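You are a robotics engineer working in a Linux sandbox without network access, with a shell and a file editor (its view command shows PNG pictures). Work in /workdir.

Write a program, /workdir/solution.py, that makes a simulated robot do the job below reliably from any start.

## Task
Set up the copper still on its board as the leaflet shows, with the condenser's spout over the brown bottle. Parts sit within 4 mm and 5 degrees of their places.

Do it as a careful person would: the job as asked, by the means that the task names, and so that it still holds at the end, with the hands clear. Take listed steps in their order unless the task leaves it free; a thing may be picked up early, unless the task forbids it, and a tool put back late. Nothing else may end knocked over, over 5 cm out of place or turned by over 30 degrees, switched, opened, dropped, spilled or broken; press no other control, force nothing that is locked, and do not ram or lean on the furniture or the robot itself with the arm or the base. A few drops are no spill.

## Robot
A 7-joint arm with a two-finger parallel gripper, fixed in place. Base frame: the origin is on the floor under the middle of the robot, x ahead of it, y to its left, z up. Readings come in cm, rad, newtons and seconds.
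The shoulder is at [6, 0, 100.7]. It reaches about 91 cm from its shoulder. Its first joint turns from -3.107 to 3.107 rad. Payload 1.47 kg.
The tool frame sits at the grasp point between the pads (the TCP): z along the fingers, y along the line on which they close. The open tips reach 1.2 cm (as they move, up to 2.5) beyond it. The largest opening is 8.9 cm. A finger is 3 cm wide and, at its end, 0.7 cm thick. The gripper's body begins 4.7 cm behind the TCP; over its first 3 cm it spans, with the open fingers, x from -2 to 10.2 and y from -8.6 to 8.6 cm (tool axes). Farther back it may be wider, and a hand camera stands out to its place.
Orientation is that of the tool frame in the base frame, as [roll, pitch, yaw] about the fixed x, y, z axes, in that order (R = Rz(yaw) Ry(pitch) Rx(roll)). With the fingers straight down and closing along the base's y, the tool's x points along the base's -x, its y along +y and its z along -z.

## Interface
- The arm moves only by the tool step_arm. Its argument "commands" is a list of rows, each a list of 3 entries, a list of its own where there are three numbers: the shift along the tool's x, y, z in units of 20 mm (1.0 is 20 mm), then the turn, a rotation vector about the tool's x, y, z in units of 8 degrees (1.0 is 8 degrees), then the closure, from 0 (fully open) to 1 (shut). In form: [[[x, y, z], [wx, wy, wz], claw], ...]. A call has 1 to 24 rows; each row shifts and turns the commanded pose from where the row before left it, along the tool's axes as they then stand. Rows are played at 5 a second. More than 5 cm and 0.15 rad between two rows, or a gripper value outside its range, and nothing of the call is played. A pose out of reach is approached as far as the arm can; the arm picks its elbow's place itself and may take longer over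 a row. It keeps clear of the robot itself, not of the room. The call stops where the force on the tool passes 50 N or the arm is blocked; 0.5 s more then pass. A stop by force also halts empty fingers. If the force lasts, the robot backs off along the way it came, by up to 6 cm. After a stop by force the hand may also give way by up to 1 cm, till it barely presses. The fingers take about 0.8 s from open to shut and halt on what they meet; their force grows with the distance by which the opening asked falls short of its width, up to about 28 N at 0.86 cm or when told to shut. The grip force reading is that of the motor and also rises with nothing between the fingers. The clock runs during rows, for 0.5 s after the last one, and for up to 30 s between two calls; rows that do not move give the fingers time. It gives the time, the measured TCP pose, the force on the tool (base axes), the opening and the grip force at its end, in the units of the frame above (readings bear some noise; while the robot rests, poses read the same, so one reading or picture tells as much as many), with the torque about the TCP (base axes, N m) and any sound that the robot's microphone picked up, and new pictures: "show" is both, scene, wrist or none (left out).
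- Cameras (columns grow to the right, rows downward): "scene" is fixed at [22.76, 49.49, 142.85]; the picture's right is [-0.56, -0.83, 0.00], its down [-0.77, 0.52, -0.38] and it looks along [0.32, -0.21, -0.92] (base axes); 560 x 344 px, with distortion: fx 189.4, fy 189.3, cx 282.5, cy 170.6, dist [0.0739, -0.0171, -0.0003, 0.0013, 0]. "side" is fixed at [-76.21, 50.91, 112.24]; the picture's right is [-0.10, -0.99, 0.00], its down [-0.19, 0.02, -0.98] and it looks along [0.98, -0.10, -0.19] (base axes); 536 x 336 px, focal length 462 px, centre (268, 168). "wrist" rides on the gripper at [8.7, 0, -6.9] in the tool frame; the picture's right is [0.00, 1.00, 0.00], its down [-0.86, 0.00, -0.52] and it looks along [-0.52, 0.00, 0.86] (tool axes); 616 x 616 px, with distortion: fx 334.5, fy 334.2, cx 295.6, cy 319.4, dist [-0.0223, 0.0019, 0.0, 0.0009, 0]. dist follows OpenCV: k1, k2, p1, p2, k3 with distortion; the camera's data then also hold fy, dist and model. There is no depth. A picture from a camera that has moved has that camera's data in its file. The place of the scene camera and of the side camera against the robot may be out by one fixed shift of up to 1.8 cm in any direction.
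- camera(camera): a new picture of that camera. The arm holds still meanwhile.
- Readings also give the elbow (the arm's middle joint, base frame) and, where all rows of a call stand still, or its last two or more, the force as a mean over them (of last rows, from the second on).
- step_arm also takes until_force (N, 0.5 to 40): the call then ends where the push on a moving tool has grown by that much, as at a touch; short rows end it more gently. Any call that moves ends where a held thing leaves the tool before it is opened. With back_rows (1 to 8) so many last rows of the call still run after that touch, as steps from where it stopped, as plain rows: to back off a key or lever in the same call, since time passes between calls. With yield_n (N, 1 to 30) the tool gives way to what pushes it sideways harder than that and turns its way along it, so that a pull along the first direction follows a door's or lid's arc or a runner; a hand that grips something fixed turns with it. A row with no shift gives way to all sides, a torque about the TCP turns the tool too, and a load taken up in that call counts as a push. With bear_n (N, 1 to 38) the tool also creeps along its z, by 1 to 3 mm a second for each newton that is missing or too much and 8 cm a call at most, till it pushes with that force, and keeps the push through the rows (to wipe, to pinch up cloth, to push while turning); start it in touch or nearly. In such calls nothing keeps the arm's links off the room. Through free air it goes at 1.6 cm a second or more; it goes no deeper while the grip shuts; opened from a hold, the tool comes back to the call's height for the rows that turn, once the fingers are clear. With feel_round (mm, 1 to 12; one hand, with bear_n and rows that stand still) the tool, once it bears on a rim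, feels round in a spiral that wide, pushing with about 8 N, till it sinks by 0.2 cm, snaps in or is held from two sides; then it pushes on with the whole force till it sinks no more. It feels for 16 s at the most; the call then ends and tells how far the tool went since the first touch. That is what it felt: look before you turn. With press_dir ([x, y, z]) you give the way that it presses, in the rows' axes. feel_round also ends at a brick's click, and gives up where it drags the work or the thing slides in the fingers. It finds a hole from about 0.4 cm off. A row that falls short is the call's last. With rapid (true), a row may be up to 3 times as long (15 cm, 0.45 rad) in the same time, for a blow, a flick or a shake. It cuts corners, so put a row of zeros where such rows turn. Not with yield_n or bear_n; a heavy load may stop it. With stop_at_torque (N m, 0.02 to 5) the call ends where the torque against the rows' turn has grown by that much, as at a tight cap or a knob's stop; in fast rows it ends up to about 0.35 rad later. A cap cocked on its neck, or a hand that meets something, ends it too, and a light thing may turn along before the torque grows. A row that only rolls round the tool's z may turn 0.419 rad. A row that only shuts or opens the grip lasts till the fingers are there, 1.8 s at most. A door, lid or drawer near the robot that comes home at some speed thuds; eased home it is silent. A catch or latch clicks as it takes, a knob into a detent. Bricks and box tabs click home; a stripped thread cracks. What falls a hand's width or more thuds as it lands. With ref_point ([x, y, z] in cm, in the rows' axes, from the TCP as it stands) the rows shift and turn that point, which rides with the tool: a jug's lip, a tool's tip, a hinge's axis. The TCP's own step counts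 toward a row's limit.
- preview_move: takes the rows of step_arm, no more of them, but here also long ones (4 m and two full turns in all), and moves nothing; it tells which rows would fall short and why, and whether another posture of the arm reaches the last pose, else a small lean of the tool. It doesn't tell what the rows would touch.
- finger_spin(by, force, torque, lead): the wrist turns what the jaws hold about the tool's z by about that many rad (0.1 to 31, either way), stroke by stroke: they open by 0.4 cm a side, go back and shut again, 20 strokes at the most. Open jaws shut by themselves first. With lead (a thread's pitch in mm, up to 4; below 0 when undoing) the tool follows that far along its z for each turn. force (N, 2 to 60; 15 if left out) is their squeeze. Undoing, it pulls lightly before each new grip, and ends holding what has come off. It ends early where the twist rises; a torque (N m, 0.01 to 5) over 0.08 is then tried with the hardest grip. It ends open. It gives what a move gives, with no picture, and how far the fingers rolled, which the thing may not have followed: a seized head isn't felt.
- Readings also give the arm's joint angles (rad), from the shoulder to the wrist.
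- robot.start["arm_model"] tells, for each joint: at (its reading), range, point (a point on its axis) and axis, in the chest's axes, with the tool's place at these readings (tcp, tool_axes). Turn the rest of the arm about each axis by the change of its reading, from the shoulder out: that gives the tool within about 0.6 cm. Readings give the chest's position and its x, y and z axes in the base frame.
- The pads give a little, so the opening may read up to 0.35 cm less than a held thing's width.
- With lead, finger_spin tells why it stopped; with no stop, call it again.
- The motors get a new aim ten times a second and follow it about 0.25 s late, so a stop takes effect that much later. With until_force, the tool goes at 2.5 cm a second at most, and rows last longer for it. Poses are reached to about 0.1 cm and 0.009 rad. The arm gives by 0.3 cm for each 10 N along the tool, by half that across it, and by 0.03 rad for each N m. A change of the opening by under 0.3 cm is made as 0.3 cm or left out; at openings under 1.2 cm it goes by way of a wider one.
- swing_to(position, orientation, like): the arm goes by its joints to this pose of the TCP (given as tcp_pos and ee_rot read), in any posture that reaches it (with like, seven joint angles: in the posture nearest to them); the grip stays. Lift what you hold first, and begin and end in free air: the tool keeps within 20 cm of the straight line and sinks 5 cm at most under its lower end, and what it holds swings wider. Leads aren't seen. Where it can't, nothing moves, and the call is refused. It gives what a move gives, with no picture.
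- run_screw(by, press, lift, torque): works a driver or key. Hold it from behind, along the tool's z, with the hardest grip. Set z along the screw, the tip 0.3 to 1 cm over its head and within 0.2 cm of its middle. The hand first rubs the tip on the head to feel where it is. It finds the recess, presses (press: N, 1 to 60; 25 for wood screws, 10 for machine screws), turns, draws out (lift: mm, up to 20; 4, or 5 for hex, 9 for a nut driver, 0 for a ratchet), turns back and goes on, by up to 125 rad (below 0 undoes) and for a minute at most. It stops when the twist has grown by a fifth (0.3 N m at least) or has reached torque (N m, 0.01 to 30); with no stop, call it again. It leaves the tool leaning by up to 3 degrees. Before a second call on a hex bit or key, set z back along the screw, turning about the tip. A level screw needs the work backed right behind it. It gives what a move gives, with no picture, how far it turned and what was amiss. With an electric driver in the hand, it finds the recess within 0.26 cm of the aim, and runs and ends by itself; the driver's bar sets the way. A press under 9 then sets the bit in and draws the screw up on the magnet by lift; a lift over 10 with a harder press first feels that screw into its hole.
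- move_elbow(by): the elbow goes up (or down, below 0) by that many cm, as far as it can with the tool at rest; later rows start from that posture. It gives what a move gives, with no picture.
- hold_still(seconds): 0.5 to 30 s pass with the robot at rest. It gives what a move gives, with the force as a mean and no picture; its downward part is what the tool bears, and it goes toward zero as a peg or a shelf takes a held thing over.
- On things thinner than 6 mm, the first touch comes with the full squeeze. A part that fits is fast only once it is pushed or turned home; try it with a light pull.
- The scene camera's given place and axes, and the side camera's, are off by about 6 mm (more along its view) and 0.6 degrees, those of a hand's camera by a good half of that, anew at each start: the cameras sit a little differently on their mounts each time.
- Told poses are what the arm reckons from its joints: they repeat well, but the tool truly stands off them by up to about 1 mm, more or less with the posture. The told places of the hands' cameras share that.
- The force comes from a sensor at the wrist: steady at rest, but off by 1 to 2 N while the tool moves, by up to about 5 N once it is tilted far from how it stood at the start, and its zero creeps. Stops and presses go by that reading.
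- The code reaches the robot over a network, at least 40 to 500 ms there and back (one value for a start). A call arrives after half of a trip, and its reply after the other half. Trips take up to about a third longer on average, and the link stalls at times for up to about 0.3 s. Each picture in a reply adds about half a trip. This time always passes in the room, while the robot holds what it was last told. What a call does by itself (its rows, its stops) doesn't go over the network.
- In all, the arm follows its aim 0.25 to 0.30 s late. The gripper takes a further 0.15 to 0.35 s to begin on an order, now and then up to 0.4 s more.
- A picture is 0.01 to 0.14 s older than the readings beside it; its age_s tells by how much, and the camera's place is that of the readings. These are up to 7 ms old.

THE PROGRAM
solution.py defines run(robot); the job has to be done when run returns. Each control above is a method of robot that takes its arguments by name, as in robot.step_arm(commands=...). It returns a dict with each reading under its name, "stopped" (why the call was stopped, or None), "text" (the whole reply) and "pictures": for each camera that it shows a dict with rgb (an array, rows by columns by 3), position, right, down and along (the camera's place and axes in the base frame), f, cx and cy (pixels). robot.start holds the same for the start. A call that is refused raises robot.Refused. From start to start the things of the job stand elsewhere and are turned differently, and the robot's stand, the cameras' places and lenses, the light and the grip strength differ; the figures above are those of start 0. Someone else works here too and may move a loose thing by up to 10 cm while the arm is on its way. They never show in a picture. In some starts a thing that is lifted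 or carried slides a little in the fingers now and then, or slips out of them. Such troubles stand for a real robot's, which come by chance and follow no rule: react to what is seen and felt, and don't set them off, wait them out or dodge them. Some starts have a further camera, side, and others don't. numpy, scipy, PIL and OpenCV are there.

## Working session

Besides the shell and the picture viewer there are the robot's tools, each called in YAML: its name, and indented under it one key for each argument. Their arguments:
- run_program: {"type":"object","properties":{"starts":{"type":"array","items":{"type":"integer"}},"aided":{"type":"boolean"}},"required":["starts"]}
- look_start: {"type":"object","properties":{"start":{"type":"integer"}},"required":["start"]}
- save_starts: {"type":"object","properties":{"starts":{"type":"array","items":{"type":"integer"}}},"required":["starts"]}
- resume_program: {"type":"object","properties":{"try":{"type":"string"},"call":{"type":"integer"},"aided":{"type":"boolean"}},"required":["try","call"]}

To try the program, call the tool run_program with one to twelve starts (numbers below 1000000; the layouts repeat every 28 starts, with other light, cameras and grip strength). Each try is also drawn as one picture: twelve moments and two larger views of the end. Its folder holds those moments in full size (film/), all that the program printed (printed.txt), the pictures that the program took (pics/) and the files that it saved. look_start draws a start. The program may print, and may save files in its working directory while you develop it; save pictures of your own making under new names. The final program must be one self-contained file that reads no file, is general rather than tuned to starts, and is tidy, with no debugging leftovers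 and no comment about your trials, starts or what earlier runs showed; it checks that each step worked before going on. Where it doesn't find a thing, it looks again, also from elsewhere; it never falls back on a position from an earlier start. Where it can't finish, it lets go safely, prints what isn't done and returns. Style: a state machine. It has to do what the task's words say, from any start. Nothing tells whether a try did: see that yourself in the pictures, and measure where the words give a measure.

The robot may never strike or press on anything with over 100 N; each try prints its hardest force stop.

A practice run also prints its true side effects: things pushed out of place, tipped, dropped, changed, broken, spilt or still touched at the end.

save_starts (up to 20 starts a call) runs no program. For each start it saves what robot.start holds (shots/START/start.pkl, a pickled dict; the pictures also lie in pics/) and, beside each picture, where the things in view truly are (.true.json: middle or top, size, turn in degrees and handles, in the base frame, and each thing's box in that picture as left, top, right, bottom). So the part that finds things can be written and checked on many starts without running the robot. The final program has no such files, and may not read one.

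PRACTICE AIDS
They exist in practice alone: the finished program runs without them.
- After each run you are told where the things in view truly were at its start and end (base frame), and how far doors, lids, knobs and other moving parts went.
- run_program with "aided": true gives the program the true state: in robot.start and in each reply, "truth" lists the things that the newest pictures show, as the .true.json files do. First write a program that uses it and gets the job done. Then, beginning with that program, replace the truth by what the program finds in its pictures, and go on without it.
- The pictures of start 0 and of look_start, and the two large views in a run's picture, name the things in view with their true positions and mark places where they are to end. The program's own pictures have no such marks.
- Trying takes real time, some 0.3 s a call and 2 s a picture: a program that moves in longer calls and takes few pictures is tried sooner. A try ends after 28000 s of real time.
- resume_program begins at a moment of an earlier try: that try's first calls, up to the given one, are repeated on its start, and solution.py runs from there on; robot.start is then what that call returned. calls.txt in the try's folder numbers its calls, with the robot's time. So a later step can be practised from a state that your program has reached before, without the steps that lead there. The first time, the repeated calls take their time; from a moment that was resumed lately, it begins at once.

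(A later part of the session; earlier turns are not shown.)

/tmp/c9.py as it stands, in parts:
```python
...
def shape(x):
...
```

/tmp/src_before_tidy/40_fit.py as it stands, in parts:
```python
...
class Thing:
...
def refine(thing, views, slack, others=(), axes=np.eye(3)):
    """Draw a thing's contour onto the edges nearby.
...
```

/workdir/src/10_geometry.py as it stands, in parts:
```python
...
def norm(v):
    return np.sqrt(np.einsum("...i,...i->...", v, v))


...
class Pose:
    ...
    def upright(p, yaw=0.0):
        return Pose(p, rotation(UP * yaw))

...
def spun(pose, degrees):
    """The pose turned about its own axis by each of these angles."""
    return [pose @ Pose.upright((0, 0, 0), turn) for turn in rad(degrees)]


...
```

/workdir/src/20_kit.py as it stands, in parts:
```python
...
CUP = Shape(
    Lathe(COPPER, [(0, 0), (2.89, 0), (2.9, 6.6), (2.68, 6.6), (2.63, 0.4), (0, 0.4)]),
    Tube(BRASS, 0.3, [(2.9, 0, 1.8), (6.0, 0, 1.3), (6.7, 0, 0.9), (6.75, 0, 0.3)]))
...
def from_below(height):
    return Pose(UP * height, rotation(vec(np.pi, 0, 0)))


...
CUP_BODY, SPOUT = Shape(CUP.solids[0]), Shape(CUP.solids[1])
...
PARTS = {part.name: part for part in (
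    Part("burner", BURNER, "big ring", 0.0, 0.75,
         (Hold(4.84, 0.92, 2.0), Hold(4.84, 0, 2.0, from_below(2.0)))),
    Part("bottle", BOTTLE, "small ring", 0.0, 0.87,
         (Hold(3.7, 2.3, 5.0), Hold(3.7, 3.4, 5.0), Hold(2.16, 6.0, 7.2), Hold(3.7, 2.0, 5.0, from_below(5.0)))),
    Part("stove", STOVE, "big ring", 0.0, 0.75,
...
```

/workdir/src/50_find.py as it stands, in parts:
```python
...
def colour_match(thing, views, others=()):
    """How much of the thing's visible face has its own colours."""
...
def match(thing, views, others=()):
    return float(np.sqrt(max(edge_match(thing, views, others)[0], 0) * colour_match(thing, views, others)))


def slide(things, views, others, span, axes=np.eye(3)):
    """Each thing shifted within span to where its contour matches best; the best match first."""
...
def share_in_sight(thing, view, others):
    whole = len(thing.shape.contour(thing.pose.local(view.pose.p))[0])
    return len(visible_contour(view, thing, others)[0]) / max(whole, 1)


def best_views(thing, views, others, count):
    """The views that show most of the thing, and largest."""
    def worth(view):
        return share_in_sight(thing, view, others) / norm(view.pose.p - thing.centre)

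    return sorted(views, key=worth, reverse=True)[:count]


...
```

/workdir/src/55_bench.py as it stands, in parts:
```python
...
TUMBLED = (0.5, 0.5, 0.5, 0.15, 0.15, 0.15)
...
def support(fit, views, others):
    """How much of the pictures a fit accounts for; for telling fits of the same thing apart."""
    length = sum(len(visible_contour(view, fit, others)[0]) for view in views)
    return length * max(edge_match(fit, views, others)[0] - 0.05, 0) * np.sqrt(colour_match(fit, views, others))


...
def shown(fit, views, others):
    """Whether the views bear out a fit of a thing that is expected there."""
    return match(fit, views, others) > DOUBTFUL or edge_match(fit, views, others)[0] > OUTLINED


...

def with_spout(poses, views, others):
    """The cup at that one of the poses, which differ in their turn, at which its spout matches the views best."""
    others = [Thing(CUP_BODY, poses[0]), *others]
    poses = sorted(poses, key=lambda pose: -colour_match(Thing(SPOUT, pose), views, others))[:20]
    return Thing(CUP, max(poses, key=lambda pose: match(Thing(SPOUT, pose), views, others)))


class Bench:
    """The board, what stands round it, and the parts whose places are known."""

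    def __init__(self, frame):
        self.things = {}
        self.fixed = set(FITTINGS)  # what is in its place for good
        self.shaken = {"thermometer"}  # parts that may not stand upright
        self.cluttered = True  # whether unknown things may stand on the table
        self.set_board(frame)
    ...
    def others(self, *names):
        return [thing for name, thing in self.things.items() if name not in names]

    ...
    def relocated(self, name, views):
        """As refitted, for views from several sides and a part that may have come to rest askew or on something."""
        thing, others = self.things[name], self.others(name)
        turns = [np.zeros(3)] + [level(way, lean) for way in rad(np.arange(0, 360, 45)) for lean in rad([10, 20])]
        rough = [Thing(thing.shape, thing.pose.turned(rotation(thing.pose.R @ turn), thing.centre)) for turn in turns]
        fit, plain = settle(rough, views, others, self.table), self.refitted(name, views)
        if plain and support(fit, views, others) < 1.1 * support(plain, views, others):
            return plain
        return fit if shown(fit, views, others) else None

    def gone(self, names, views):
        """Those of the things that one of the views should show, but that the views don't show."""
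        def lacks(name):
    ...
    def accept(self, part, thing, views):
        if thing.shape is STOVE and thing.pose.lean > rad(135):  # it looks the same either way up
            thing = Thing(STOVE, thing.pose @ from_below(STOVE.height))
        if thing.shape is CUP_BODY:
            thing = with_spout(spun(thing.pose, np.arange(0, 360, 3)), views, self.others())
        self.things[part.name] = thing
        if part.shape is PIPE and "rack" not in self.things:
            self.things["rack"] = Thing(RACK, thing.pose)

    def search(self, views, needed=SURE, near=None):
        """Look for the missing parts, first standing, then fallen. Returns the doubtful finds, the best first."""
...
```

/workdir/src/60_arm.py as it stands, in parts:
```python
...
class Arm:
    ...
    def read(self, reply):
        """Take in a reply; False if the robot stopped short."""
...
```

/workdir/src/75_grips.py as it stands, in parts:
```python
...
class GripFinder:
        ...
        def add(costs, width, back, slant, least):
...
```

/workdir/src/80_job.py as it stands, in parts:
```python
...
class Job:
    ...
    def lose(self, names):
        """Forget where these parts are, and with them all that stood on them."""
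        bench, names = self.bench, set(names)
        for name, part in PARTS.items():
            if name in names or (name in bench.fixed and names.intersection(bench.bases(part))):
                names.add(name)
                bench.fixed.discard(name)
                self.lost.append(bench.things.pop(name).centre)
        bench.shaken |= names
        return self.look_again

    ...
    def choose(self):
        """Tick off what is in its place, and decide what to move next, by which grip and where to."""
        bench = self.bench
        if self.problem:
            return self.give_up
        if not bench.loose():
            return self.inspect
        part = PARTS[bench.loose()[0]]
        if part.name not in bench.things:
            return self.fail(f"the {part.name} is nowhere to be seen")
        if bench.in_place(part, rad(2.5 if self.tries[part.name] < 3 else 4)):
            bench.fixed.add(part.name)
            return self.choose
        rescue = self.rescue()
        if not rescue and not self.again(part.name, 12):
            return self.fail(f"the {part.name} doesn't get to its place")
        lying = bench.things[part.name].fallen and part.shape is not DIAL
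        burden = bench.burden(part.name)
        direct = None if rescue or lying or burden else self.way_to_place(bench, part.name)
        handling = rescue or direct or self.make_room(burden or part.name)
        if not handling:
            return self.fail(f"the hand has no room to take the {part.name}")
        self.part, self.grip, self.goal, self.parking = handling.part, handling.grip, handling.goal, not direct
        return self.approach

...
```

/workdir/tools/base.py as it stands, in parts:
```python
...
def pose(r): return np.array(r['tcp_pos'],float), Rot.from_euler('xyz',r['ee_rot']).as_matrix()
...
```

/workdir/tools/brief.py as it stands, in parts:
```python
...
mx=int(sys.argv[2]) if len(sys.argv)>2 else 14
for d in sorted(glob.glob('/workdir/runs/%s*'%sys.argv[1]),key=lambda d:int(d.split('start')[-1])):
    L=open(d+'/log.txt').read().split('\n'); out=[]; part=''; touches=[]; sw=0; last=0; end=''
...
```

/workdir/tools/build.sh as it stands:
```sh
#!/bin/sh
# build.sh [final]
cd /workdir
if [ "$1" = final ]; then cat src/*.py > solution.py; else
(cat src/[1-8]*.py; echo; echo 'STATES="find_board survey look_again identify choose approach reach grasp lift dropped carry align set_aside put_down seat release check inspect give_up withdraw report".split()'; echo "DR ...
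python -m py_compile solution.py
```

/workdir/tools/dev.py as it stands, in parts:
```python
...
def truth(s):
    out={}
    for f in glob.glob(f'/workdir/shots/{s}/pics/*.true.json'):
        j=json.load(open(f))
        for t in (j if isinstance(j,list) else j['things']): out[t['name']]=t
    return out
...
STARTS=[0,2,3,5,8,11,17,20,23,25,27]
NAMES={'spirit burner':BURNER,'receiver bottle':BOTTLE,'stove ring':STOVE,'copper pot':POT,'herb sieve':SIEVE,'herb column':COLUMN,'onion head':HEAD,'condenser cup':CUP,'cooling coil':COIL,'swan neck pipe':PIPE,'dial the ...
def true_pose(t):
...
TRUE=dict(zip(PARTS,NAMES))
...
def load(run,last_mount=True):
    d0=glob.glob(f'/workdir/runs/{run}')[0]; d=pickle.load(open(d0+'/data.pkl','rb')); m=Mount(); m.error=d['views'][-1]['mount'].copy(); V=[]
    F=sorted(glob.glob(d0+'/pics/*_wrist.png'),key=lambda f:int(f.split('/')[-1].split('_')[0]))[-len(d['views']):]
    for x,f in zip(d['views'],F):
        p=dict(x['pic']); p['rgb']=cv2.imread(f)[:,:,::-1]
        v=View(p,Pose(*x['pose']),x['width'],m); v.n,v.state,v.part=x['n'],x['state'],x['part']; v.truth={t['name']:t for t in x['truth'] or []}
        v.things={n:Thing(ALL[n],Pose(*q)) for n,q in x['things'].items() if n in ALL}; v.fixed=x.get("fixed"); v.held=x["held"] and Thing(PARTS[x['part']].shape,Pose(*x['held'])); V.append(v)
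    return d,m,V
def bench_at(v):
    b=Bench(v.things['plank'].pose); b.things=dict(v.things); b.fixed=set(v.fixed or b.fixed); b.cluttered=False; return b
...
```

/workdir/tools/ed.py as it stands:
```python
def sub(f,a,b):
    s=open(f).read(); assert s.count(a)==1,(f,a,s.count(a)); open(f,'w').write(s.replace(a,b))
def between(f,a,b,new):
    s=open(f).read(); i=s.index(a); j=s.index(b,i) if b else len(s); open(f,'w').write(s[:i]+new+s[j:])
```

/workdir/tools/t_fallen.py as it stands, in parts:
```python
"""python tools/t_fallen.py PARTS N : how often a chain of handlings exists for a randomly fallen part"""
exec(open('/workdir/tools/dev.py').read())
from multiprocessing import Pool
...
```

View /workdir/view/a.jpg

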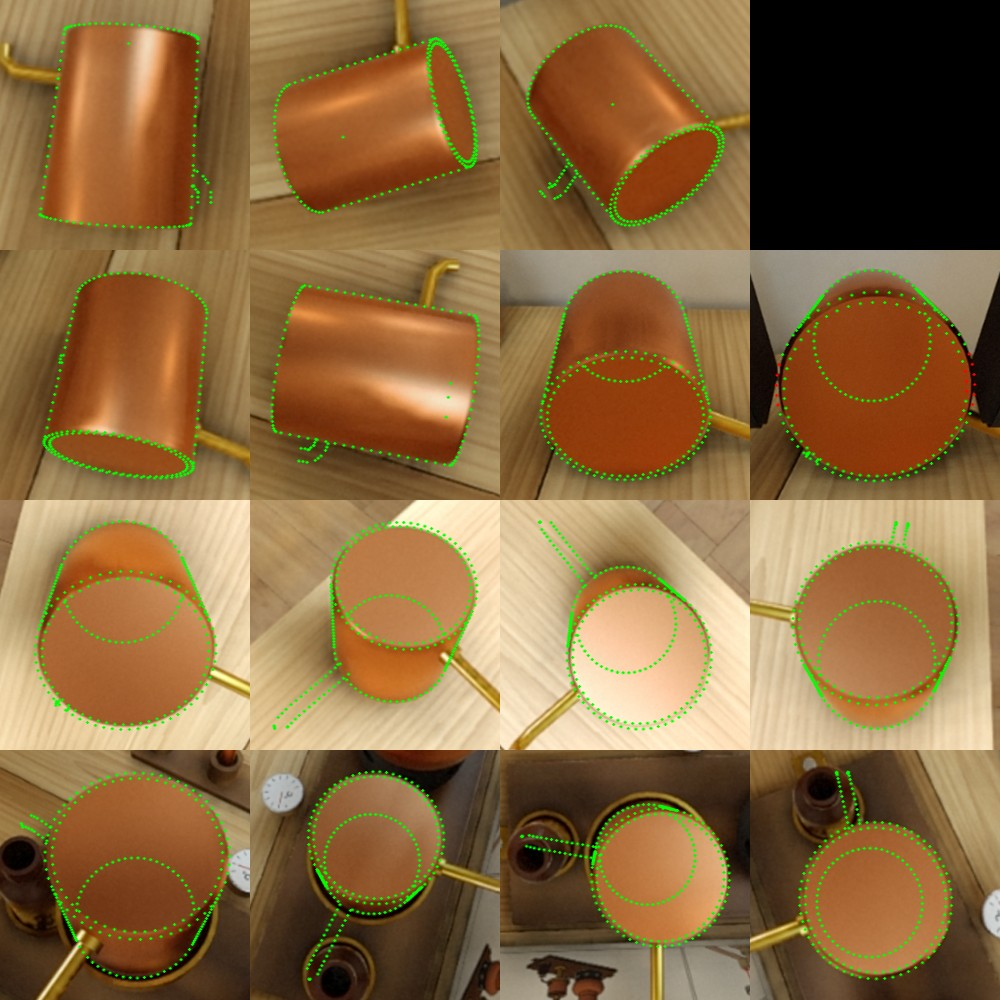

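```bash
cd /workdir; python - <<'E'
exec(open('tools/ed.py').read())
f='src/55_bench.py'
between(f,'def with_spout(','class Bench:','''def spout_match(pose, views, others):
    return match(Thing(SPOUT, pose), views, [Thing(CUP_BODY, pose), *others])


def with_spout(poses, views, others):
    """The cup at that one of the poses, which differ in their turn, at which its spout matches the views best."""
    hiding = [Thing(CUP_BODY, poses[0]), *others]
    poses = sorted(poses, key=lambda pose: -colour_match(Thing(SPOUT, pose), views, hiding))[:20]
    return Thing(CUP, max(poses, key=lambda pose: spout_match(pose, views, others)))


def oriented(pose, views, others):
    """The cup at that pose, but turned or upended if its spout shows elsewhere: its body looks alike either way."""
    best = Thing(CUP, pose)
    for way_up in (pose, pose @ from_below(CUP.height)):
        cup = with_spout(spun(way_up, np.arange(0, 360, 3)), views, others)
        if spout_match(cup.pose, views, others) > 1.3 * spout_match(best.pose, views, others) + 0.03:
            best = cup
    return best


''')
sub(f,'''        if plain and support(fit, views, others) < 1.1 * support(plain, views, others):
            return plain
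        return fit if shown(fit, views, others) else None
''','''        if plain and support(fit, views, others) < 1.1 * support(plain, views, others):
            fit = plain
        if not shown(fit, views, others):
            return None
        return oriented(fit.pose, views, others) if fit.shape is CUP else fit
''')
sub(f,'''thing = with_spout(spun(thing.pose, np.arange(0, 360, 3)), views, self.others())''','''thing = oriented(thing.pose, views, self.others())''')
E
cat > /tmp/d31.py <<'E'
exec(open('/workdir/tools/dev.py').read())
import gc
def rep(tag,pose,vs,o):
    t=vs[-1].truth.get('condenser cup') or next((v.truth['condenser cup'] for v in vs if 'condenser cup' in v.truth),None)
    if not t: return ''
    t0=time.time(); c=oriented(pose,vs,o)
    alt=with_spout(spun(c.pose@from_below(6.6),np.arange(0,360,3)),vs,o)
    return '%s lean %.0f/%d off %.1f sp %.2f alt %.2f'%(tag,np.degrees(c.pose.lean),t['tilt'],norm(c.centre-t['centre']),spout_match(c.pose,vs,o),spout_match(alt.pose,vs,o))
for f in sorted(glob.glob('/workdir/runs/%s'%sys.argv[1])):
    run=f.split('/')[-1]; d,m,V=load(run); out=[]
    S=[v for v in V if v.state=='survey'][:7]; b=bench_at([v for v in V if 'cup' in v.things][0]); 
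    out.append(rep('survey',b.things['cup'].pose@Pose.upright((0,0,0),1.0),S,[t for n,t in b.things.items() if n not in PARTS]))
    groups=[list(g) for k,g in itertools.groupby(V,key=lambda v:(v.state,v.part)) if k==('check','cup')]
    for g in groups[:2]:
        nxt=V[V.index(g[-1])+1] if V.index(g[-1])+1<len(V) else g[-1]
        if 'cup' in nxt.things: b=bench_at(nxt); out.append(rep('check',b.things['cup'].pose,g,b.others('cup')))
    print(run,' | '.join(out),flush=True); del V,d; gc.collect()
E
(python /tmp/d31.py '031*' > /tmp/o1 & python /tmp/d31.py '02[678]*' > /tmp/o2; wait); cat /tmp/o1 /tmp/o2
```

```text
031_start1013 survey lean 0/0 off 0.1 sp 0.47 alt 0.11 | check lean 0/0 off 0.1 sp 0.48 alt 0.13
031_start1014 survey lean 0/0 off 0.1 sp 0.33 alt 0.10 | check lean 180/180 off 0.1 sp 0.39 alt 0.10 | check lean 180/180 off 0.1 sp 0.39 alt 0.18
031_start1015 survey lean 0/0 off 0.2 sp 0.49 alt 0.09 | check lean 0/0 off 0.1 sp 0.47 alt 0.09
031_start1016 survey lean 0/0 off 0.2 sp 0.47 alt 0.09 | check lean 0/0 off 0.1 sp 0.43 alt 0.11
031_start1017 survey lean 0/0 off 0.1 sp 0.38 alt 0.15 | check lean 0/0 off 0.1 sp 0.50 alt 0.14
031_start1018 survey lean 0/0 off 0.1 sp 0.32 alt 0.08 | check lean 0/0 off 0.1 sp 0.44 alt 0.10
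031_start1019 survey lean 0/0 off 0.2 sp 0.36 alt 0.09 | check lean 0/0 off 0.1 sp 0.42 alt 0.13
031_start1020 survey lean 0/0 off 0.1 sp 0.34 alt 0.11 | check lean 0/0 off 0.1 sp 0.47 alt 0.09
031_start1021 survey lean 0/0 off 0.1 sp 0.45 alt 0.11 | check lean 0/0 off 0.0 sp 0.44 alt 0.16
031_start1022 survey lean 0/0 off 0.1 sp 0.49 alt 0.15 | check lean 0/0 off 0.1 sp 0.48 alt 0.10
031_start1023 survey lean 0/0 off 0.2 sp 0.43 alt 0.13 | check lean 0/0 off 0.2 sp 0.45 alt 0.09
031_start1024 survey lean 0/0 off 0.0 sp 0.50 alt 0.18 | check lean 0/0 off 0.1 sp 0.46 alt 0.12
026_start19 survey lean 0/0 off 0.1 sp 0.44 alt 0.07 | check lean 0/0 off 0.1 sp 0.47 alt 0.13
026_start21 survey lean 0/0 off 0.1 sp 0.40 alt 0.10 | check lean 0/0 off 0.1 sp 0.41 alt 0.11 | check lean 0/0 off 0.1 sp 0.42 alt 0.09
026_start22 survey lean 0/0 off 0.1 sp 0.51 alt 0.09 | check lean 0/0 off 0.1 sp 0.43 alt 0.10
026_start23 survey lean 0/0 off 0.1 sp 0.52 alt 0.14 | check lean 0/0 off 0.1 sp 0.45 alt 0.11
026_start24 survey lean 0/0 off 0.1 sp 0.45 alt 0.16 | check lean 0/0 off 0.2 sp 0.43 alt 0.07
026_start25 survey lean 0/0 off 0.3 sp 0.43 alt 0.17 | check lean 0/0 off 0.2 sp 0.47 alt 0.14
026_start26 survey lean 0/0 off 0.2 sp 0.46 alt 0.13 | check lean 0/0 off 0.1 sp 0.42 alt 0.17
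026_start27 survey lean 0/0 off 0.2 sp 0.36 alt 0.11 | check lean 0/0 off 0.2 sp 0.47 alt 0.11
027_start0 survey lean 0/0 off 0.2 sp 0.45 alt 0.15 | check lean 0/0 off 0.2 sp 0.46 alt 0.14
027_start1 survey lean 0/0 off 0.1 sp 0.48 alt 0.15
027_start2 survey lean 0/0 off 0.1 sp 0.37 alt 0.14 | check lean 0/0 off 0.1 sp 0.46 alt 0.11
027_start20 survey lean 0/0 off 0.1 sp 0.46 alt 0.10 | check lean 0/0 off 0.1 sp 0.44 alt 0.08
027_start3 survey lean 0/0 off 0.2 sp 0.34 alt 0.09 | check lean 0/0 off 0.2 sp 0.46 alt 0.10 | check lean 0/0 off 0.2 sp 0.44 alt 0.11
027_start9 survey lean 0/0 off 0.2 sp 0.39 alt 0.14
028_start1 survey lean 0/0 off 0.1 sp 0.48 alt 0.16 | check lean 0/0 off 0.1 sp 0.47 alt 0.10 | check lean 0/0 off 0.1 sp 0.48 alt 0.11
028_start3 survey lean 0/0 off 0.2 sp 0.35 alt 0.11 | check lean 0/0 off 0.1 sp 0.46 alt 0.08
028_start32 survey lean 0/0 off 0.1 sp 0.38 alt 0.07
028_start33 survey lean 0/0 off 0.1 sp 0.46 alt 0.11 | check lean 0/0 off 0.1 sp 0.48 alt 0.13
028_start35 survey lean 0/0 off 0.1 sp 0.52 alt 0.09 | check lean 0/0 off 0.1 sp 0.47 alt 0.14
028_start40 survey lean 0/0 off 0.2 sp 0.34 alt 0.10 | check lean 0/0 off 0.1 sp 0.42 alt 0.08
```

```bash
cd /workdir; grep -l -E "lean 0 err.* tilt 1[78][0-9] " runs/0*/log.txt | while read f; do echo $f $(grep -o -E "[a-z]+ lean 0 err.* tilt 1[78][0-9] " $f | cut -d' ' -f1 | sort -u); done
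cat > /tmp/d32.py <<'E'
exec(open('/workdir/tools/dev.py').read())
import gc,collections
R=collections.defaultdict(list)
def flipped(t): return Thing(t.shape,t.pose@from_below(t.shape.height))
for f in sorted(glob.glob('/workdir/runs/%s'%sys.argv[1])):
    run=f.split('/')[-1]
    try: d,m,V=load(run)
    except Exception as e: continue
    groups=[list(g) for k,g in itertools.groupby(V,key=lambda v:v.state) if k=='look_again']
    for g in groups:
        nxt=next((v for v in V[V.index(g[-1])+1:] if v.state=='approach'),None)
        if not nxt: continue
        b=bench_at(nxt)
        for n in ('column','coil','burner','bottle','sieve','head','pot'):
            if n in b.things and n not in g[0].things:
                t=b.things[n]; o=b.others(n); tr=nxt.truth.get(TRUE[n])
                vs=best_views(t,g,o,3)
                if share_in_sight(t,vs[0],o)<0.5 or not tr or norm(t.centre-tr['centre'])>1: continue
                a=refine(t,vs,TUMBLED,o); fl=refine(refine(slide([flipped(t)],vs,o,(0.9,0.9,0.9))[0],vs,TUMBLED,o),vs,TUMBLED,o)
                R[n].append('%d/%d:%.2f,%.2f'%(np.degrees(t.pose.lean),tr['tilt'],support(fl,vs,o)/max(support(a,vs,o),1e-3),match(fl,vs,o)/match(a,vs,o)))
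    del V,d; gc.collect()
for n in R: print(n,' '.join(R[n]))
E
(python /tmp/d32.py '02[0-4]*' > /tmp/o1 & python /tmp/d32.py '02[5-8]*' > /tmp/o2; wait); cat /tmp/o1 /tmp/o2
```

```text
runs/021_start10/log.txt thermometer
runs/021_start14/log.txt thermometer
runs/031_start1014/log.txt cup
bottle 0/0:0.63,1.07 88/90:0.20,0.61
sieve 0/0:0.18,0.53 0/0:0.17,0.53 0/0:0.13,0.46
column 0/0:0.32,0.54 0/0:0.29,0.55
pot 0/0:0.09,0.45 0/0:0.11,0.48 0/0:0.11,0.46 0/0:0.09,0.43
head 0/0:0.18,0.39 0/0:0.23,0.42 118/120:0.01,0.30
coil 90/90:0.18,0.46 90/90:0.00,0.29
burner 0/0:0.54,1.03 132/135:0.91,0.71 0/0:0.42,0.93
bottle 0/0:0.48,0.96 89/90:0.30,0.64 90/90:8531.50,5.89 0/0:0.67,1.10
column 90/90:0.53,0.83 0/0:0.21,0.48 89/90:0.53,0.76 0/0:0.25,0.50
burner 0/0:0.31,0.78 0/0:0.55,1.01 0/0:0.52,0.99 14/14:0.33,0.80
pot 0/0:0.11,0.47 0/0:0.08,0.43 0/0:0.07,0.40 0/0:0.10,0.47 0/0:0.02,0.33
coil 0/0:0.02,0.22 0/0:0.05,0.28
sieve 0/0:0.61,0.89
```

```bash
cd /workdir; for s in 10 14; do grep -v swing runs/021_start$s/log.txt | grep -B5 -A3 -m1 -E "lean 0 err.* tilt 1[78][0-9] " | cut -c1-170; echo; done; sed -n 1,40p tools/t_fallen.py
```

```text
 402   786s approach  cpu  1.6 -> reach thermometer lean 9 err [-0.34 -0.39 -2.44] tilt 180 yaw -138 at [ -8.41 -23.6   -2.4 ]
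 405   792s reach     cpu  0.3 -> grasp thermometer lean 2 err [-0.1  -0.03 -2.57] tilt 180 yaw -131 at [ -8.   -23.48  -2.53]
 407   795s grasp     cpu  0.0 -> lift w 2.95
 408   798s lift      cpu  0.0 -> carry 
 413   805s carry     cpu  0.6 -> align 
 413   805s align     cpu  0.5 -> seat thermometer lean 0 err [ 0.02  0.09 -2.56] tilt 178 yaw -130 | pipe lean 0 err [-0.03  0.1  -0.04] tilt 0 yaw -0
 417   817s seat      cpu  0.1 -> release off [-0.13 -0.15 -0.54]
 419   821s release   cpu  0.0 -> check 
 426   832s check     cpu  2.1 -> choose thermometer lean 0 err [-0.01  0.06 -2.56] tilt 180 yaw -141 at [-0.72  5.81 26.78]

 304   531s carry     cpu  0.6 -> dropped 
 305   532s dropped   cpu  0.0 -> look_again  missing ['thermometer']
 314   548s look_again cpu  1.9 -> identify 
 314   548s identify  cpu  2.6 -> choose missing [] fallen []
 314   548s choose    cpu  1.1 -> approach thermometer cost 3.5 hand [ 8. 10.  0.]
 322   566s approach  cpu  1.7 -> choose thermometer lean 0 err [-0.03  0.05 -2.42] tilt 180 yaw -67 at [-9.28 -7.35 -2.44]
 322   566s choose    cpu  1.1 -> approach thermometer cost 3.7 hand [18. 10.  0.]
 329   578s approach  cpu  1.8 -> reach thermometer lean 0 err [-0.03  0.05 -2.42] tilt 180 yaw -67 at [-9.27 -7.35 -2.44]
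 332   584s reach     cpu  0.2 -> grasp thermometer lean 0 err [-0.01  0.05 -2.42] tilt 180 yaw -67 at [-9.26 -7.36 -2.44]

"""python tools/t_fallen.py PARTS N : how often a chain of handlings exists for a randomly fallen part"""
exec(open('/workdir/tools/dev.py').read())
from multiprocessing import Pool
from scipy.optimize import minimize
COM={'thermometer':vec(0,0,3.0),'bottle':vec(0,0,3.0),'coil':vec(0,0,3.3)}
def rest(name,rng):
    sh=PARTS[name].shape; P=np.vstack([sh.skin]+[s.rim[0]+s.at for s in sh.solids if isinstance(s,Lathe)]); c=COM.get(name,sh.skin.mean(0)); Q=P-c
    for _ in range(30):
        u=unit(rng.normal(size=3))
        for k in range(600):
            h=Q@u; w=np.exp((h-h.max())/0.02); g=w@Q/w.sum(); g-=u*(g@u); u=unit(u-g*0.006)
        R=rotation(UP*rng.uniform(0,7))@turn_onto(u,-UP); pose=Pose(R=R)
        if pose.lean>FALLEN or _==29: return pose.shifted(-pose(c)*[1,1,0]-UP*pose(P)[:,2].min())
def resettle(name,pose):
    sh=PARTS[name].shape; P=np.vstack([sh.skin]+[s.rim[0]+s.at for s in sh.solids if isinstance(s,Lathe)]); c=COM.get(name,sh.skin.mean(0)); Q=P-c; u=u0=-pose.R[2]
    for k in range(600):
        h=Q@u; w=np.exp((h-h.max())/0.02); g=w@Q/w.sum(); g-=u*(g@u); u=unit(u-g*0.006)
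    R=pose.R@turn_onto(u,u0); return grounded(sh,R).shifted(pose(sh.centre)*[1,1,0]+UP*pose(P)[:,2].min())
def scene(s,name):
    T=true_things(s); b=Bench(T['board'].pose); t=truth(s); b.cluttered=False
    b.set_leaflet(b.frame@Pose((7,-11.5,-0.1),rotation(vec(0,LEAFLET_LEAN,0))))
    for n in PARTS: b.things[n]=T[TRUE[n]]
    b.things['rack']=T['rack']; b2=b.at_turn_of(name); b2.fixed=set(FITTINGS)|set(list(PARTS)[:list(PARTS).index(name)])
    job=Job.__new__(Job); job.kin=Kinematics(pickle.load(open(f'/workdir/shots/{s}/start.pkl','rb'))); job.bench=b2; job.tries=Counter(); job.misses=[]; job.vetted={}; job.problem=None
    return job
def case(name,k):
    rng=np.random.default_rng(k*31+len(name)); s=k%28; job=scene(s,name); b=job.bench; part=PARTS[name]; a=b.things[name].centre; z=b.place(part).p
    while True:
        p=a+(z-a)*rng.uniform(0,0.6)+rng.normal(size=3)*4; p[2]=b.frame.p[2]; pose=rest(name,rng).shifted(p); skin=pose(part.shape.skin); L=b.frame.local(skin)
        if (L[:,:2].min(0)>[-23,-36]).all() and (L[:,:2].max(0)<[21,37]).all() and min(o.distance(skin,1).min() for o in b.others(name))>0.1: break
    b.things[name]=Thing(part.shape,pose); b.shaken.add(name); return job
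def chain(a):
    name,k=a; job=case(name,k); COST=[0]; b=job.bench; first=b.things[name]; steps=[]; t=time.time(); job.rescue=lambda:None
    for i in range(5):
        nxt=job.choose()
        if nxt!=job.approach: break
        steps.append('%s%s h%d t%.0f%.0s'%('' if job.part.name==name else job.part.name+' ','place' if not job.parking else 'lay' if job.goal.lean>FALLEN else 'stand',job.part.holds.index(job.grip.hold),np.degrees(job.grip.pinch.tilt),COST[0]))
        b.things[job.part.name]=Thing(job.part.shape,resettle(job.part.name,job.goal) if job.goal.lean>FALLEN else job.goal); steps[-1]+=' >%.0f'%np.degrees(b.things[job.part.name].pose.lean); job.tries['laid',job.part.name]=int(job.goal.lean>FALLEN)
        if not job.parking: break
    ok=bool(steps) and steps[-1].startswith('place')
```

```bash
cd /workdir; cat > /tmp/d33.py <<'E'
exec(open('/workdir/tools/dev.py').read())
for run,name in (('021_start10','thermometer'),('021_start14','thermometer'),('031_start1014','cup')):
    d,m,V=load(run)
    groups=[list(g) for k,g in itertools.groupby(V,key=lambda v:v.state) if k=='look_again']
    for g in groups:
        if name in g[0].things: continue
        b=bench_at(g[0]); b.shaken.add(name); doubt=b.search(g); t=b.things.get(name); tr=g[-1].truth.get(TRUE[name])
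        print(run,g[0].n,t and (round(np.degrees(t.pose.lean)),t.centre,t.pose.axis,round(match(t,g,b.others(name)),2)),[(p.name,round(np.degrees(x.pose.lean))) for p,x in doubt],tr and (tr['tilt'],tr['centre']))
E
python /tmp/d33.py; tools/build.sh; grep -n "" runs/031_start1014/calls.txt | sed -n '209,212p' | cut -c1-120
```

```text
021_start10 386 (177, array([40.35, 21.98, 74.91]), array([ 0.02, -0.06, -1.  ]), 0.5) [] (180, [40.4, 21.8, 74.8])
021_start14 309 (177, array([32.99, 36.34, 74.93]), array([-0.06,  0.01, -1.  ]), 0.5) [] (180, [33.0, 36.3, 74.8])
031_start1014 214 (89, array([57.01, 21.84, 75.12]), array([ 0.79, -0.61,  0.01]), 0.57) [] (90, [56.9, 21.8, 75.1])
031_start1014 531 (180, array([49.95, 46.52, 86.05]), array([-0., -0., -1.]), 0.51) [] (180, [50.0, 46.5, 86.0])
209:209 427.6 s step_arm
210:210 429.1 s step_arm
211:211 430.9 s step_arm
212:212 432.4 s step_arm
```

resume_program:
  try: "031_start1014"
  call: 250
  aided: true

```text
start 1014: the program crashed; ended at 529 s after 0 calls; force stops 0; side effects: none; picture: runs/032_start1014/film.png
truly, at the start (base frame, cm): spirit burner middle [27.2, 49.8, 75.1], turned -113.0 degrees; stove ring middle [26.8, 66.0, 75.8], turned -39.0 degrees; copper pot middle [17.9, 57.5, 76.9], turned -42.0 degrees; herb sieve middle [41.3, 66.0, 74.8], turned -118.0 degrees; herb column middle [32.6, 56.7, 75.6], turned 35.0 degrees; onion head middle [36.1, 75.7, 76.6], turned -34.0 degrees; receiver bottle middle [62.8, 31.9, 76.6], turned 41.0 degrees; condenser cup middle [53.5, 26.7, 76.3], turned 157.0 degrees; cooling coil middle [70.6, 26.2, 77.5], turned 163.0 degrees; swan neck pipe middle [37.4, 37.3, 79.7], turned -45.0 degrees; dial thermometer middle [43.3,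 42.4, 74.8], turned 126.0 degrees
truly, at the end (base frame, cm): spirit burner middle [43.4, 53.3, 76.7], turned -113.0 degrees; stove ring middle [43.4, 53.3, 77.4], turned -39.0 degrees; copper pot middle [43.4, 53.3, 83.3], turned -41.0 degrees; herb sieve middle [43.4, 53.3, 86.8], turned -119.0 degrees; herb column middle [43.4, 53.3, 88.8], turned 5.0 degrees; onion head middle [43.4, 53.3, 94.0], turned -74.0 degrees; receiver bottle middle [56.3, 40.4, 78.2], turned 21.0 degrees; condenser cup middle [23.9, 51.1, 76.3], turned 38.0 degrees; cooling coil middle [70.6, 26.2, 77.5], turned 163.0 degrees; swan neck pipe middle [37.4, 37.3, 79.7], turned -45.0 degrees; dial thermometer middle [43.3, 42.4, 74.8], turned 126.0 degrees
truly, parts that move: kettle lid turns from 0 (shut) to 82 (open) degrees: -0 at the start, -0 to -0 on the way, -0 at the end; kettle switch turns from 0 (shut) to 14 (open) degrees: 0 at the start, 0 to 0 on the way, 0 at the end
Traceback (most recent call last):
  File "solution.py", line 2359, in run
    job = CUR['job'] = Job(Recorder(robot))
                           ~~~~~~~~^^^^^^^
  File "solution.py", line 2299, in __init__
    def __init__(self, robot): self.robot, self.start, self.Refused, self.n, self.t = robot, robot.start, robot.Refused, 0, 0; self.note(robot.start); self.plan()
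                                                                                                                                                       ~~~~~~~~~^^
  File "solution.py", line 2301, in plan
    rng = np.random.default_rng(int(np.asarray(self.start['pictures']['wrist']['rgb']).sum()) + SEED)
                                               ~~~~~~~~~~~~~~~~~~~~~~^^^^^^^^^
KeyError: 'wrist'
```

run_program:
  starts: [1014]
  aided: true

```text
start 1014: the program ran to its end; ended at 635 s after 306 calls; force stops 0; side effects: none; picture: runs/033_start1014/film.png
truly, at the start (base frame, cm): spirit burner middle [27.2, 49.8, 75.1], turned -113.0 degrees; stove ring middle [26.8, 66.0, 75.8], turned -39.0 degrees; copper pot middle [17.9, 57.5, 76.9], turned -42.0 degrees; herb sieve middle [41.3, 66.0, 74.8], turned -118.0 degrees; herb column middle [32.6, 56.7, 75.6], turned 35.0 degrees; onion head middle [36.1, 75.7, 76.6], turned -34.0 degrees; receiver bottle middle [62.8, 31.9, 76.6], turned 41.0 degrees; condenser cup middle [53.5, 26.7, 76.3], turned 157.0 degrees; cooling coil middle [70.6, 26.2, 77.5], turned 163.0 degrees; swan neck pipe middle [37.4, 37.3, 79.7], turned -45.0 degrees; dial thermometer middle [43.3, 42.4, 74.8], turned 126.0 degrees
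truly, at the end (base frame, cm): spirit burner middle [43.4, 53.3, 76.7], turned -113.0 degrees; stove ring middle [43.4, 53.3, 77.4], turned -39.0 degrees; copper pot middle [43.4, 53.3, 83.3], turned -41.0 degrees; herb sieve middle [43.4, 53.2, 86.8], turned -121.0 degrees; herb column middle [43.4, 53.2, 88.8], turned 8.0 degrees; onion head middle [43.4, 53.3, 94.0], turned -74.0 degrees; receiver bottle middle [56.2, 40.3, 78.2], turned 22.0 degrees; condenser cup middle [52.9, 43.7, 86.0], turned -45.0 degrees; cooling coil middle [51.4, 45.3, 87.6], turned -166.0 degrees; swan neck pipe middle [47.4, 49.3, 96.4], turned -45.0 degrees; dial thermometer middle [44.4, 52.3, 102.1], turned 127.0 degrees
truly, parts that move: kettle lid turns from 0 (shut) to 82 (open) degrees: -0 at the start, -0 to -0 on the way, -0 at the end; kettle switch turns from 0 (shut) to 14 (open) degrees: 0 at the start, 0 to 0 on the way, 0 at the end
The still is set up.
```

```bash
cd /workdir; python tools/brief.py 033 12 | cut -c1-170; python /tmp/d27.py '03[13]' | head -11; tools/build.sh "cup column" 7
```

```text
== 033_start1014 calls 306 t 635 swings 10 The still is set up.
23  identify>choose missing [] fallen [('thermometer', 6)]
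67 bottle align>seat refit [-0.16 -0.06 -0.13] bottle lean 1 err [-0.12  0.14  0.09] tilt 1 yaw 4
71 bottle seat>release refit [0.05 0.02 0.15] off [-0.08  0.02  0.29]
210 cup align>seat refit [-0.13  0.05 -0.08] cup lean 1 err [-0.07 -0.02  0.09] tilt 1 yaw 0
burner       mean [0.04 7.42] sd [0.06 0.08] max dev 0.15 max |x| 0.13 tilt 0 est-true [-0.03 -0.  ]
bottle       mean [  0.01 -10.9 ] sd [0.07 0.06] max dev 0.16 max |x| 0.13 tilt 0 est-true [0.01 0.03]
stove        mean [0.08 7.39] sd [0.07 0.06] max dev 0.13 max |x| 0.20 tilt 0 est-true [-0.01 -0.  ]
pot          mean [0.04 7.36] sd [0.08 0.06] max dev 0.14 max |x| 0.13 tilt 0 est-true [0.01 0.02]
sieve        mean [0.03 7.35] sd [0.08 0.1 ] max dev 0.23 max |x| 0.16 tilt 0 est-true [-0.    0.03]
column       mean [-0.01  7.37] sd [0.07 0.09] max dev 0.22 max |x| 0.13 tilt 0 est-true [0.04 0.03]
head         mean [0.   7.39] sd [0.08 0.08] max dev 0.23 max |x| 0.20 tilt 0 est-true [-0.02 -0.03]
cup          mean [ 0.05 -4.14] sd [0.07 0.07] max dev 0.14 max |x| 0.20 tilt 0 est-true [-0.01  0.02]
coil         mean [ 0.09 -4.1 ] sd [0.09 0.1 ] max dev 0.21 max |x| 0.27 tilt 0 est-true [-0.02  0.01]
pipe         mean [-0.    7.41] sd [0.12 0.1 ] max dev 0.27 max |x| 0.20 tilt 1 est-true [0.02 0.03]
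thermometer  mean [0.02 5.91] sd [0.11 0.09] max dev 0.23 max |x| 0.20 tilt 1 est-true [-0.02  0.06]
```

run_program:
  starts: [1014,1025,1026,1027,1028,1029]
  aided: true

```text
start 1014: the program ran to its end; ended at 783 s after 367 calls; force stops 0; side effects: none; picture: runs/034_start1014/film.png
truly, at the start (base frame, cm): spirit burner middle [27.2, 49.8, 75.1], turned -113.0 degrees; stove ring middle [26.8, 66.0, 75.8], turned -39.0 degrees; copper pot middle [17.9, 57.5, 76.9], turned -42.0 degrees; herb sieve middle [41.3, 66.0, 74.8], turned -118.0 degrees; herb column middle [32.6, 56.7, 75.6], turned 35.0 degrees; onion head middle [36.1, 75.7, 76.6], turned -34.0 degrees; receiver bottle middle [62.8, 31.9, 76.6], turned 41.0 degrees; condenser cup middle [53.5, 26.7, 76.3], turned 157.0 degrees; cooling coil middle [70.6, 26.2, 77.5], turned 163.0 degrees; swan neck pipe middle [37.4, 37.3, 79.7], turned -45.0 degrees; dial thermometer middle [43.3, 42.4, 74.8], turned 126.0 degrees
truly, at the end (base frame, cm): spirit burner middle [43.4, 53.3, 76.7], turned -110.0 degrees; stove ring middle [43.5, 53.3, 77.4], turned -39.0 degrees; copper pot middle [43.4, 53.3, 83.3], turned -41.0 degrees; herb sieve middle [43.5, 53.3, 86.8], turned -129.0 degrees; herb column middle [43.3, 53.3, 88.8], turned -5.0 degrees; onion head middle [43.3, 53.3, 94.0], turned -75.0 degrees; receiver bottle middle [56.3, 40.3, 78.2], turned 21.0 degrees; condenser cup middle [52.9, 43.6, 86.0], turned -44.0 degrees; cooling coil middle [51.3, 45.1, 87.6], turned -167.0 degrees; swan neck pipe middle [47.4, 49.3, 96.4], turned -46.0 degrees; dial thermometer middle [44.3, 52.4, 102.1], turned 121.0 degrees
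truly, parts that move: kettle lid turns from 0 (shut) to 82 (open) degrees: -0 at the start, -0 to -0 on the way, -0 at the end; kettle switch turns from 0 (shut) to 14 (open) degrees: 0 at the start, 0 to 0 on the way, 0 at the end
The still is set up.

start 1025: the program ran to its end; ended at 771 s after 404 calls; force stops 0; side effects: none; picture: runs/034_start1025/film.png
truly, at the start (base frame, cm): spirit burner middle [28.2, 48.2, 75.1], turned 48.0 degrees; stove ring middle [18.3, 67.7, 75.8], turned 39.0 degrees; copper pot middle [11.6, 57.7, 76.9], turned -51.0 degrees; herb sieve middle [21.6, 52.4, 74.8], turned 101.0 degrees; herb column middle [33.5, 65.8, 75.6], turned -42.0 degrees; onion head middle [26.6, 78.3, 76.6], turned -162.0 degrees; receiver bottle middle [49.8, 33.3, 76.6], turned 57.0 degrees; condenser cup middle [53.4, 20.1, 76.3], turned 138.0 degrees; cooling coil middle [60.3, 28.2, 77.5], turned -68.0 degrees; swan neck pipe middle [30.3, 37.3, 79.7], turned -45.0 degrees; dial thermometer middle [43.4, 36.8, 74.8], turned 153.0 degrees
truly, at the end (base frame, cm): spirit burner middle [36.4, 53.3, 76.7], turned 88.0 degrees; stove ring middle [36.3, 53.3, 77.4], turned 39.0 degrees; copper pot middle [36.4, 53.3, 83.3], turned -51.0 degrees; herb sieve middle [36.4, 53.3, 86.8], turned 112.0 degrees; herb column middle [36.4, 53.3, 88.8], turned -46.0 degrees; onion head middle [36.4, 53.3, 94.0], turned 158.0 degrees; receiver bottle middle [49.2, 40.3, 78.2], turned 87.0 degrees; condenser cup middle [45.9, 43.6, 86.0], turned -45.0 degrees; cooling coil middle [44.3, 45.1, 87.6], turned -57.0 degrees; swan neck pipe middle [40.4, 49.2, 96.4], turned -46.0 degrees; dial thermometer middle [37.5,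 52.2, 102.1], turned 158.0 degrees
truly, parts that move: kettle lid turns from 0 (shut) to 82 (open) degrees: -0 at the start, -0 to -0 on the way, -0 at the end; kettle switch turns from 0 (shut) to 14 (open) degrees: 0 at the start, 0 to 0 on the way, 0 at the end
The still is set up.

start 1026: the program ran to its end; ended at 706 s after 377 calls; force stops 0; side effects: none; picture: runs/034_start1026/film.png
truly, at the start (base frame, cm): spirit burner middle [47.1, 22.8, 75.1], turned -67.0 degrees; stove ring middle [63.0, 32.8, 75.8], turned -95.0 degrees; copper pot middle [48.3, 36.3, 76.9], turned 38.0 degrees; herb sieve middle [54.8, 8.7, 74.8], turned 116.0 degrees; herb column middle [76.2, 29.5, 75.6], turned -110.0 degrees; onion head middle [73.2, 38.6, 76.6], turned -94.0 degrees; receiver bottle middle [59.9, -21.9, 76.6], turned 39.0 degrees; condenser cup middle [50.4, -13.5, 76.3], turned -122.0 degrees; cooling coil middle [60.8, -13.0, 77.5], turned 40.0 degrees; swan neck pipe middle [47.8, 9.9, 79.7], turned -90.0 degrees; dial thermometer middle [54.4, -3.4, 74.8], turned 21.0 degrees
truly, at the end (base frame, cm): spirit burner middle [63.2, 17.0, 76.7], turned -50.0 degrees; stove ring middle [63.3, 17.0, 77.4], turned -95.0 degrees; copper pot middle [63.4, 17.0, 83.3], turned 39.0 degrees; herb sieve middle [63.3, 17.0, 86.8], turned 126.0 degrees; herb column middle [63.3, 17.0, 88.8], turned -107.0 degrees; onion head middle [63.3, 17.0, 94.0], turned -114.0 degrees; receiver bottle middle [63.3, -1.3, 78.2], turned 59.0 degrees; condenser cup middle [63.4, 3.5, 86.0], turned -90.0 degrees; cooling coil middle [63.4, 5.5, 87.6], turned 40.0 degrees; swan neck pipe middle [63.4, 11.2, 96.4], turned -89.0 degrees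; dial thermometer middle [63.4, 15.6, 102.1], turned 21.0 degrees
truly, parts that move: kettle lid turns from 0 (shut) to 82 (open) degrees: -0 at the start, -0 to -0 on the way, -0 at the end; kettle switch turns from 0 (shut) to 14 (open) degrees: 0 at the start, 0 to 0 on the way, 0 at the end; top sink unit drawer slides from 0 (shut) to 475 (open) mm: 0 at the start, 0 to 0 on the way, 0 at the end
The still is set up.

start 1027: the program ran to its end; ended at 911 s after 466 calls; force stops 0; side effects: none; picture: runs/034_start1027/film.png
truly, at the start (base frame, cm): spirit burner middle [27.7, 38.3, 75.1], turned -147.0 degrees; stove ring middle [32.1, 57.4, 75.8], turned -48.0 degrees; copper pot middle [21.8, 47.9, 76.9], turned 51.0 degrees; herb sieve middle [32.3, 32.7, 74.8], turned -139.0 degrees; herb column middle [34.5, 45.8, 75.6], turned 134.0 degrees; onion head middle [43.1, 64.3, 76.6], turned -67.0 degrees; receiver bottle middle [69.1, 22.3, 76.6], turned 46.0 degrees; condenser cup middle [63.1, 10.0, 76.3], turned -90.0 degrees; cooling coil middle [55.4, 21.8, 77.5], turned 55.0 degrees; swan neck pipe middle [40.9, 26.7, 79.7], turned -45.0 degrees; dial thermometer middle [45.3, 32.0, 74.8], turned -101.0 degrees
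truly, at the end (base frame, cm): spirit burner middle [47.0, 42.7, 76.7], turned -147.0 degrees; stove ring middle [47.0, 42.7, 77.4], turned -48.0 degrees; copper pot middle [47.0, 42.7, 83.3], turned 50.0 degrees; herb sieve middle [47.0, 42.8, 86.8], turned -129.0 degrees; herb column middle [47.0, 42.7, 88.8], turned 75.0 degrees; onion head middle [47.0, 42.7, 94.0], turned -87.0 degrees; receiver bottle middle [59.8, 29.7, 78.2], turned 26.0 degrees; condenser cup middle [56.6, 33.0, 86.0], turned -44.0 degrees; cooling coil middle [55.2, 34.6, 87.6], turned 55.0 degrees; swan neck pipe middle [51.2, 38.6, 96.4], turned -45.0 degrees; dial thermometer middle [48.1, 41.7, 102.1], turned -106.0 degrees
truly, parts that move: kettle switch turns from 0 (shut) to 14 (open) degrees: 0 at the start, 0 to 0 on the way, 0 at the end
The still is set up.

start 1028: the program ran to its end; ended at 767 s after 425 calls; force stops 0; side effects: none; picture: runs/034_start1028/film.png
truly, at the start (base frame, cm): spirit burner middle [10.8, 40.1, 75.1], turned -41.0 degrees; stove ring middle [10.8, 61.6, 75.8], turned 33.0 degrees; copper pot middle [5.7, 49.7, 76.9], turned -39.0 degrees; herb sieve middle [16.7, 44.7, 74.8], turned -134.0 degrees; herb column middle [29.3, 60.6, 75.6], turned 163.0 degrees; onion head middle [20.1, 73.1, 76.6], turned 14.0 degrees; receiver bottle middle [36.2, 26.7, 76.6], turned 69.0 degrees; condenser cup middle [45.8, 13.1, 76.3], turned 96.0 degrees; cooling coil middle [50.1, 28.4, 77.5], turned -30.0 degrees; swan neck pipe middle [23.2, 30.2, 79.7], turned -45.0 degrees; dial thermometer middle [30.2, 36.3, 74.9], turned -86.0 degrees
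truly, at the end (base frame, cm): spirit burner middle [29.1, 46.2, 76.7], turned -40.0 degrees; stove ring middle [29.1, 46.2, 77.4], turned 34.0 degrees; copper pot middle [29.2, 46.3, 83.3], turned -39.0 degrees; herb sieve middle [29.1, 46.2, 86.8], turned -94.0 degrees; herb column middle [29.1, 46.2, 88.8], turned 155.0 degrees; onion head middle [29.1, 46.2, 94.0], turned -5.0 degrees; receiver bottle middle [42.1, 33.2, 78.2], turned -6.0 degrees; condenser cup middle [38.9, 36.6, 86.0], turned -46.0 degrees; cooling coil middle [37.4, 38.1, 87.6], turned -30.0 degrees; swan neck pipe middle [33.3, 42.1, 96.4], turned -44.0 degrees; dial thermometer middle [30.1, 45.1, 102.1], turned 0.0 degrees; still leaflet middle [53.4, 42.2, 87.5], turned -47.0 degrees
truly, parts that move: kettle lid turns from 0 (shut) to 82 (open) degrees: -0 at the start, -0 to -0 on the way, -0 at the end; kettle switch turns from 0 (shut) to 14 (open) degrees: 0 at the start, 0 to 0 on the way, 0 at the end
The still is set up.

start 1029: the program ran to its end; ended at 700 s after 371 calls; force stops 0; side effects: none; picture: runs/034_start1029/film.png
truly, at the start (base frame, cm): spirit burner middle [17.5, 46.0, 75.1], turned -103.0 degrees; stove ring middle [21.1, 67.0, 75.8], turned -45.0 degrees; copper pot middle [12.8, 57.8, 76.9], turned -52.0 degrees; herb sieve middle [26.4, 50.8, 74.8], turned 28.0 degrees; herb column middle [37.1, 68.9, 75.6], turned 100.0 degrees; onion head middle [28.3, 75.2, 76.6], turned -117.0 degrees; receiver bottle middle [63.4, 21.3, 76.6], turned 117.0 degrees; condenser cup middle [50.4, 17.3, 76.3], turned -55.0 degrees; cooling coil middle [53.0, 28.3, 77.5], turned -21.0 degrees; swan neck pipe middle [30.3, 37.3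, 79.7], turned -45.0 degrees; dial thermometer middle [43.2, 25.0, 74.8], turned 105.0 degrees; mug middle [66.5, -14.1, 95.7], turned -45.0 degrees; kettle switch middle [77.8, -5.2, 94.8], turned to 0.0 degrees (shut 0.0, open 14.0); kettle lid middle [81.0, 5.3, 112.5], turned to -0.0 degrees (shut 0.0, open 82.0); kettle middle [83.0, 3.3, 102.4], turned -45.0 degrees; kettle base middle [80.8, 5.5, 92.1], turned -45.0 degrees
truly, at the end (base frame, cm): spirit burner middle [36.3, 53.3, 76.7], turned -102.0 degrees; stove ring middle [36.3, 53.2, 77.4], turned -46.0 degrees; copper pot middle [36.2, 53.3, 83.3], turned -52.0 degrees; herb sieve middle [36.2, 53.3, 86.8], turned 38.0 degrees; herb column middle [36.2, 53.2, 88.8], turned 100.0 degrees; onion head middle [36.1, 53.2, 94.0], turned -136.0 degrees; receiver bottle middle [49.0, 40.4, 78.2], turned -23.0 degrees; condenser cup middle [45.9, 43.8, 86.0], turned -43.0 degrees; cooling coil middle [44.3, 45.2, 87.6], turned -18.0 degrees; swan neck pipe middle [40.2, 49.2, 96.4], turned -44.0 degrees; dial thermometer middle [37.1, 52.2, 102.1], turned 127.0 degrees
truly, parts that move: kettle switch turns from 0 (shut) to 14 (open) degrees: 0 at the start, 0 to 0 on the way, 0 at the end; kettle lid turns from 0 (shut) to 82 (open) degrees: -0 at the start, -0 to -0 on the way, -0 at the end; top sink unit drawer slides from 0 (shut) to 475 (open) mm: 0 at the start, 0 to 0 on the way, 0 at the end
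The still is set up.
```

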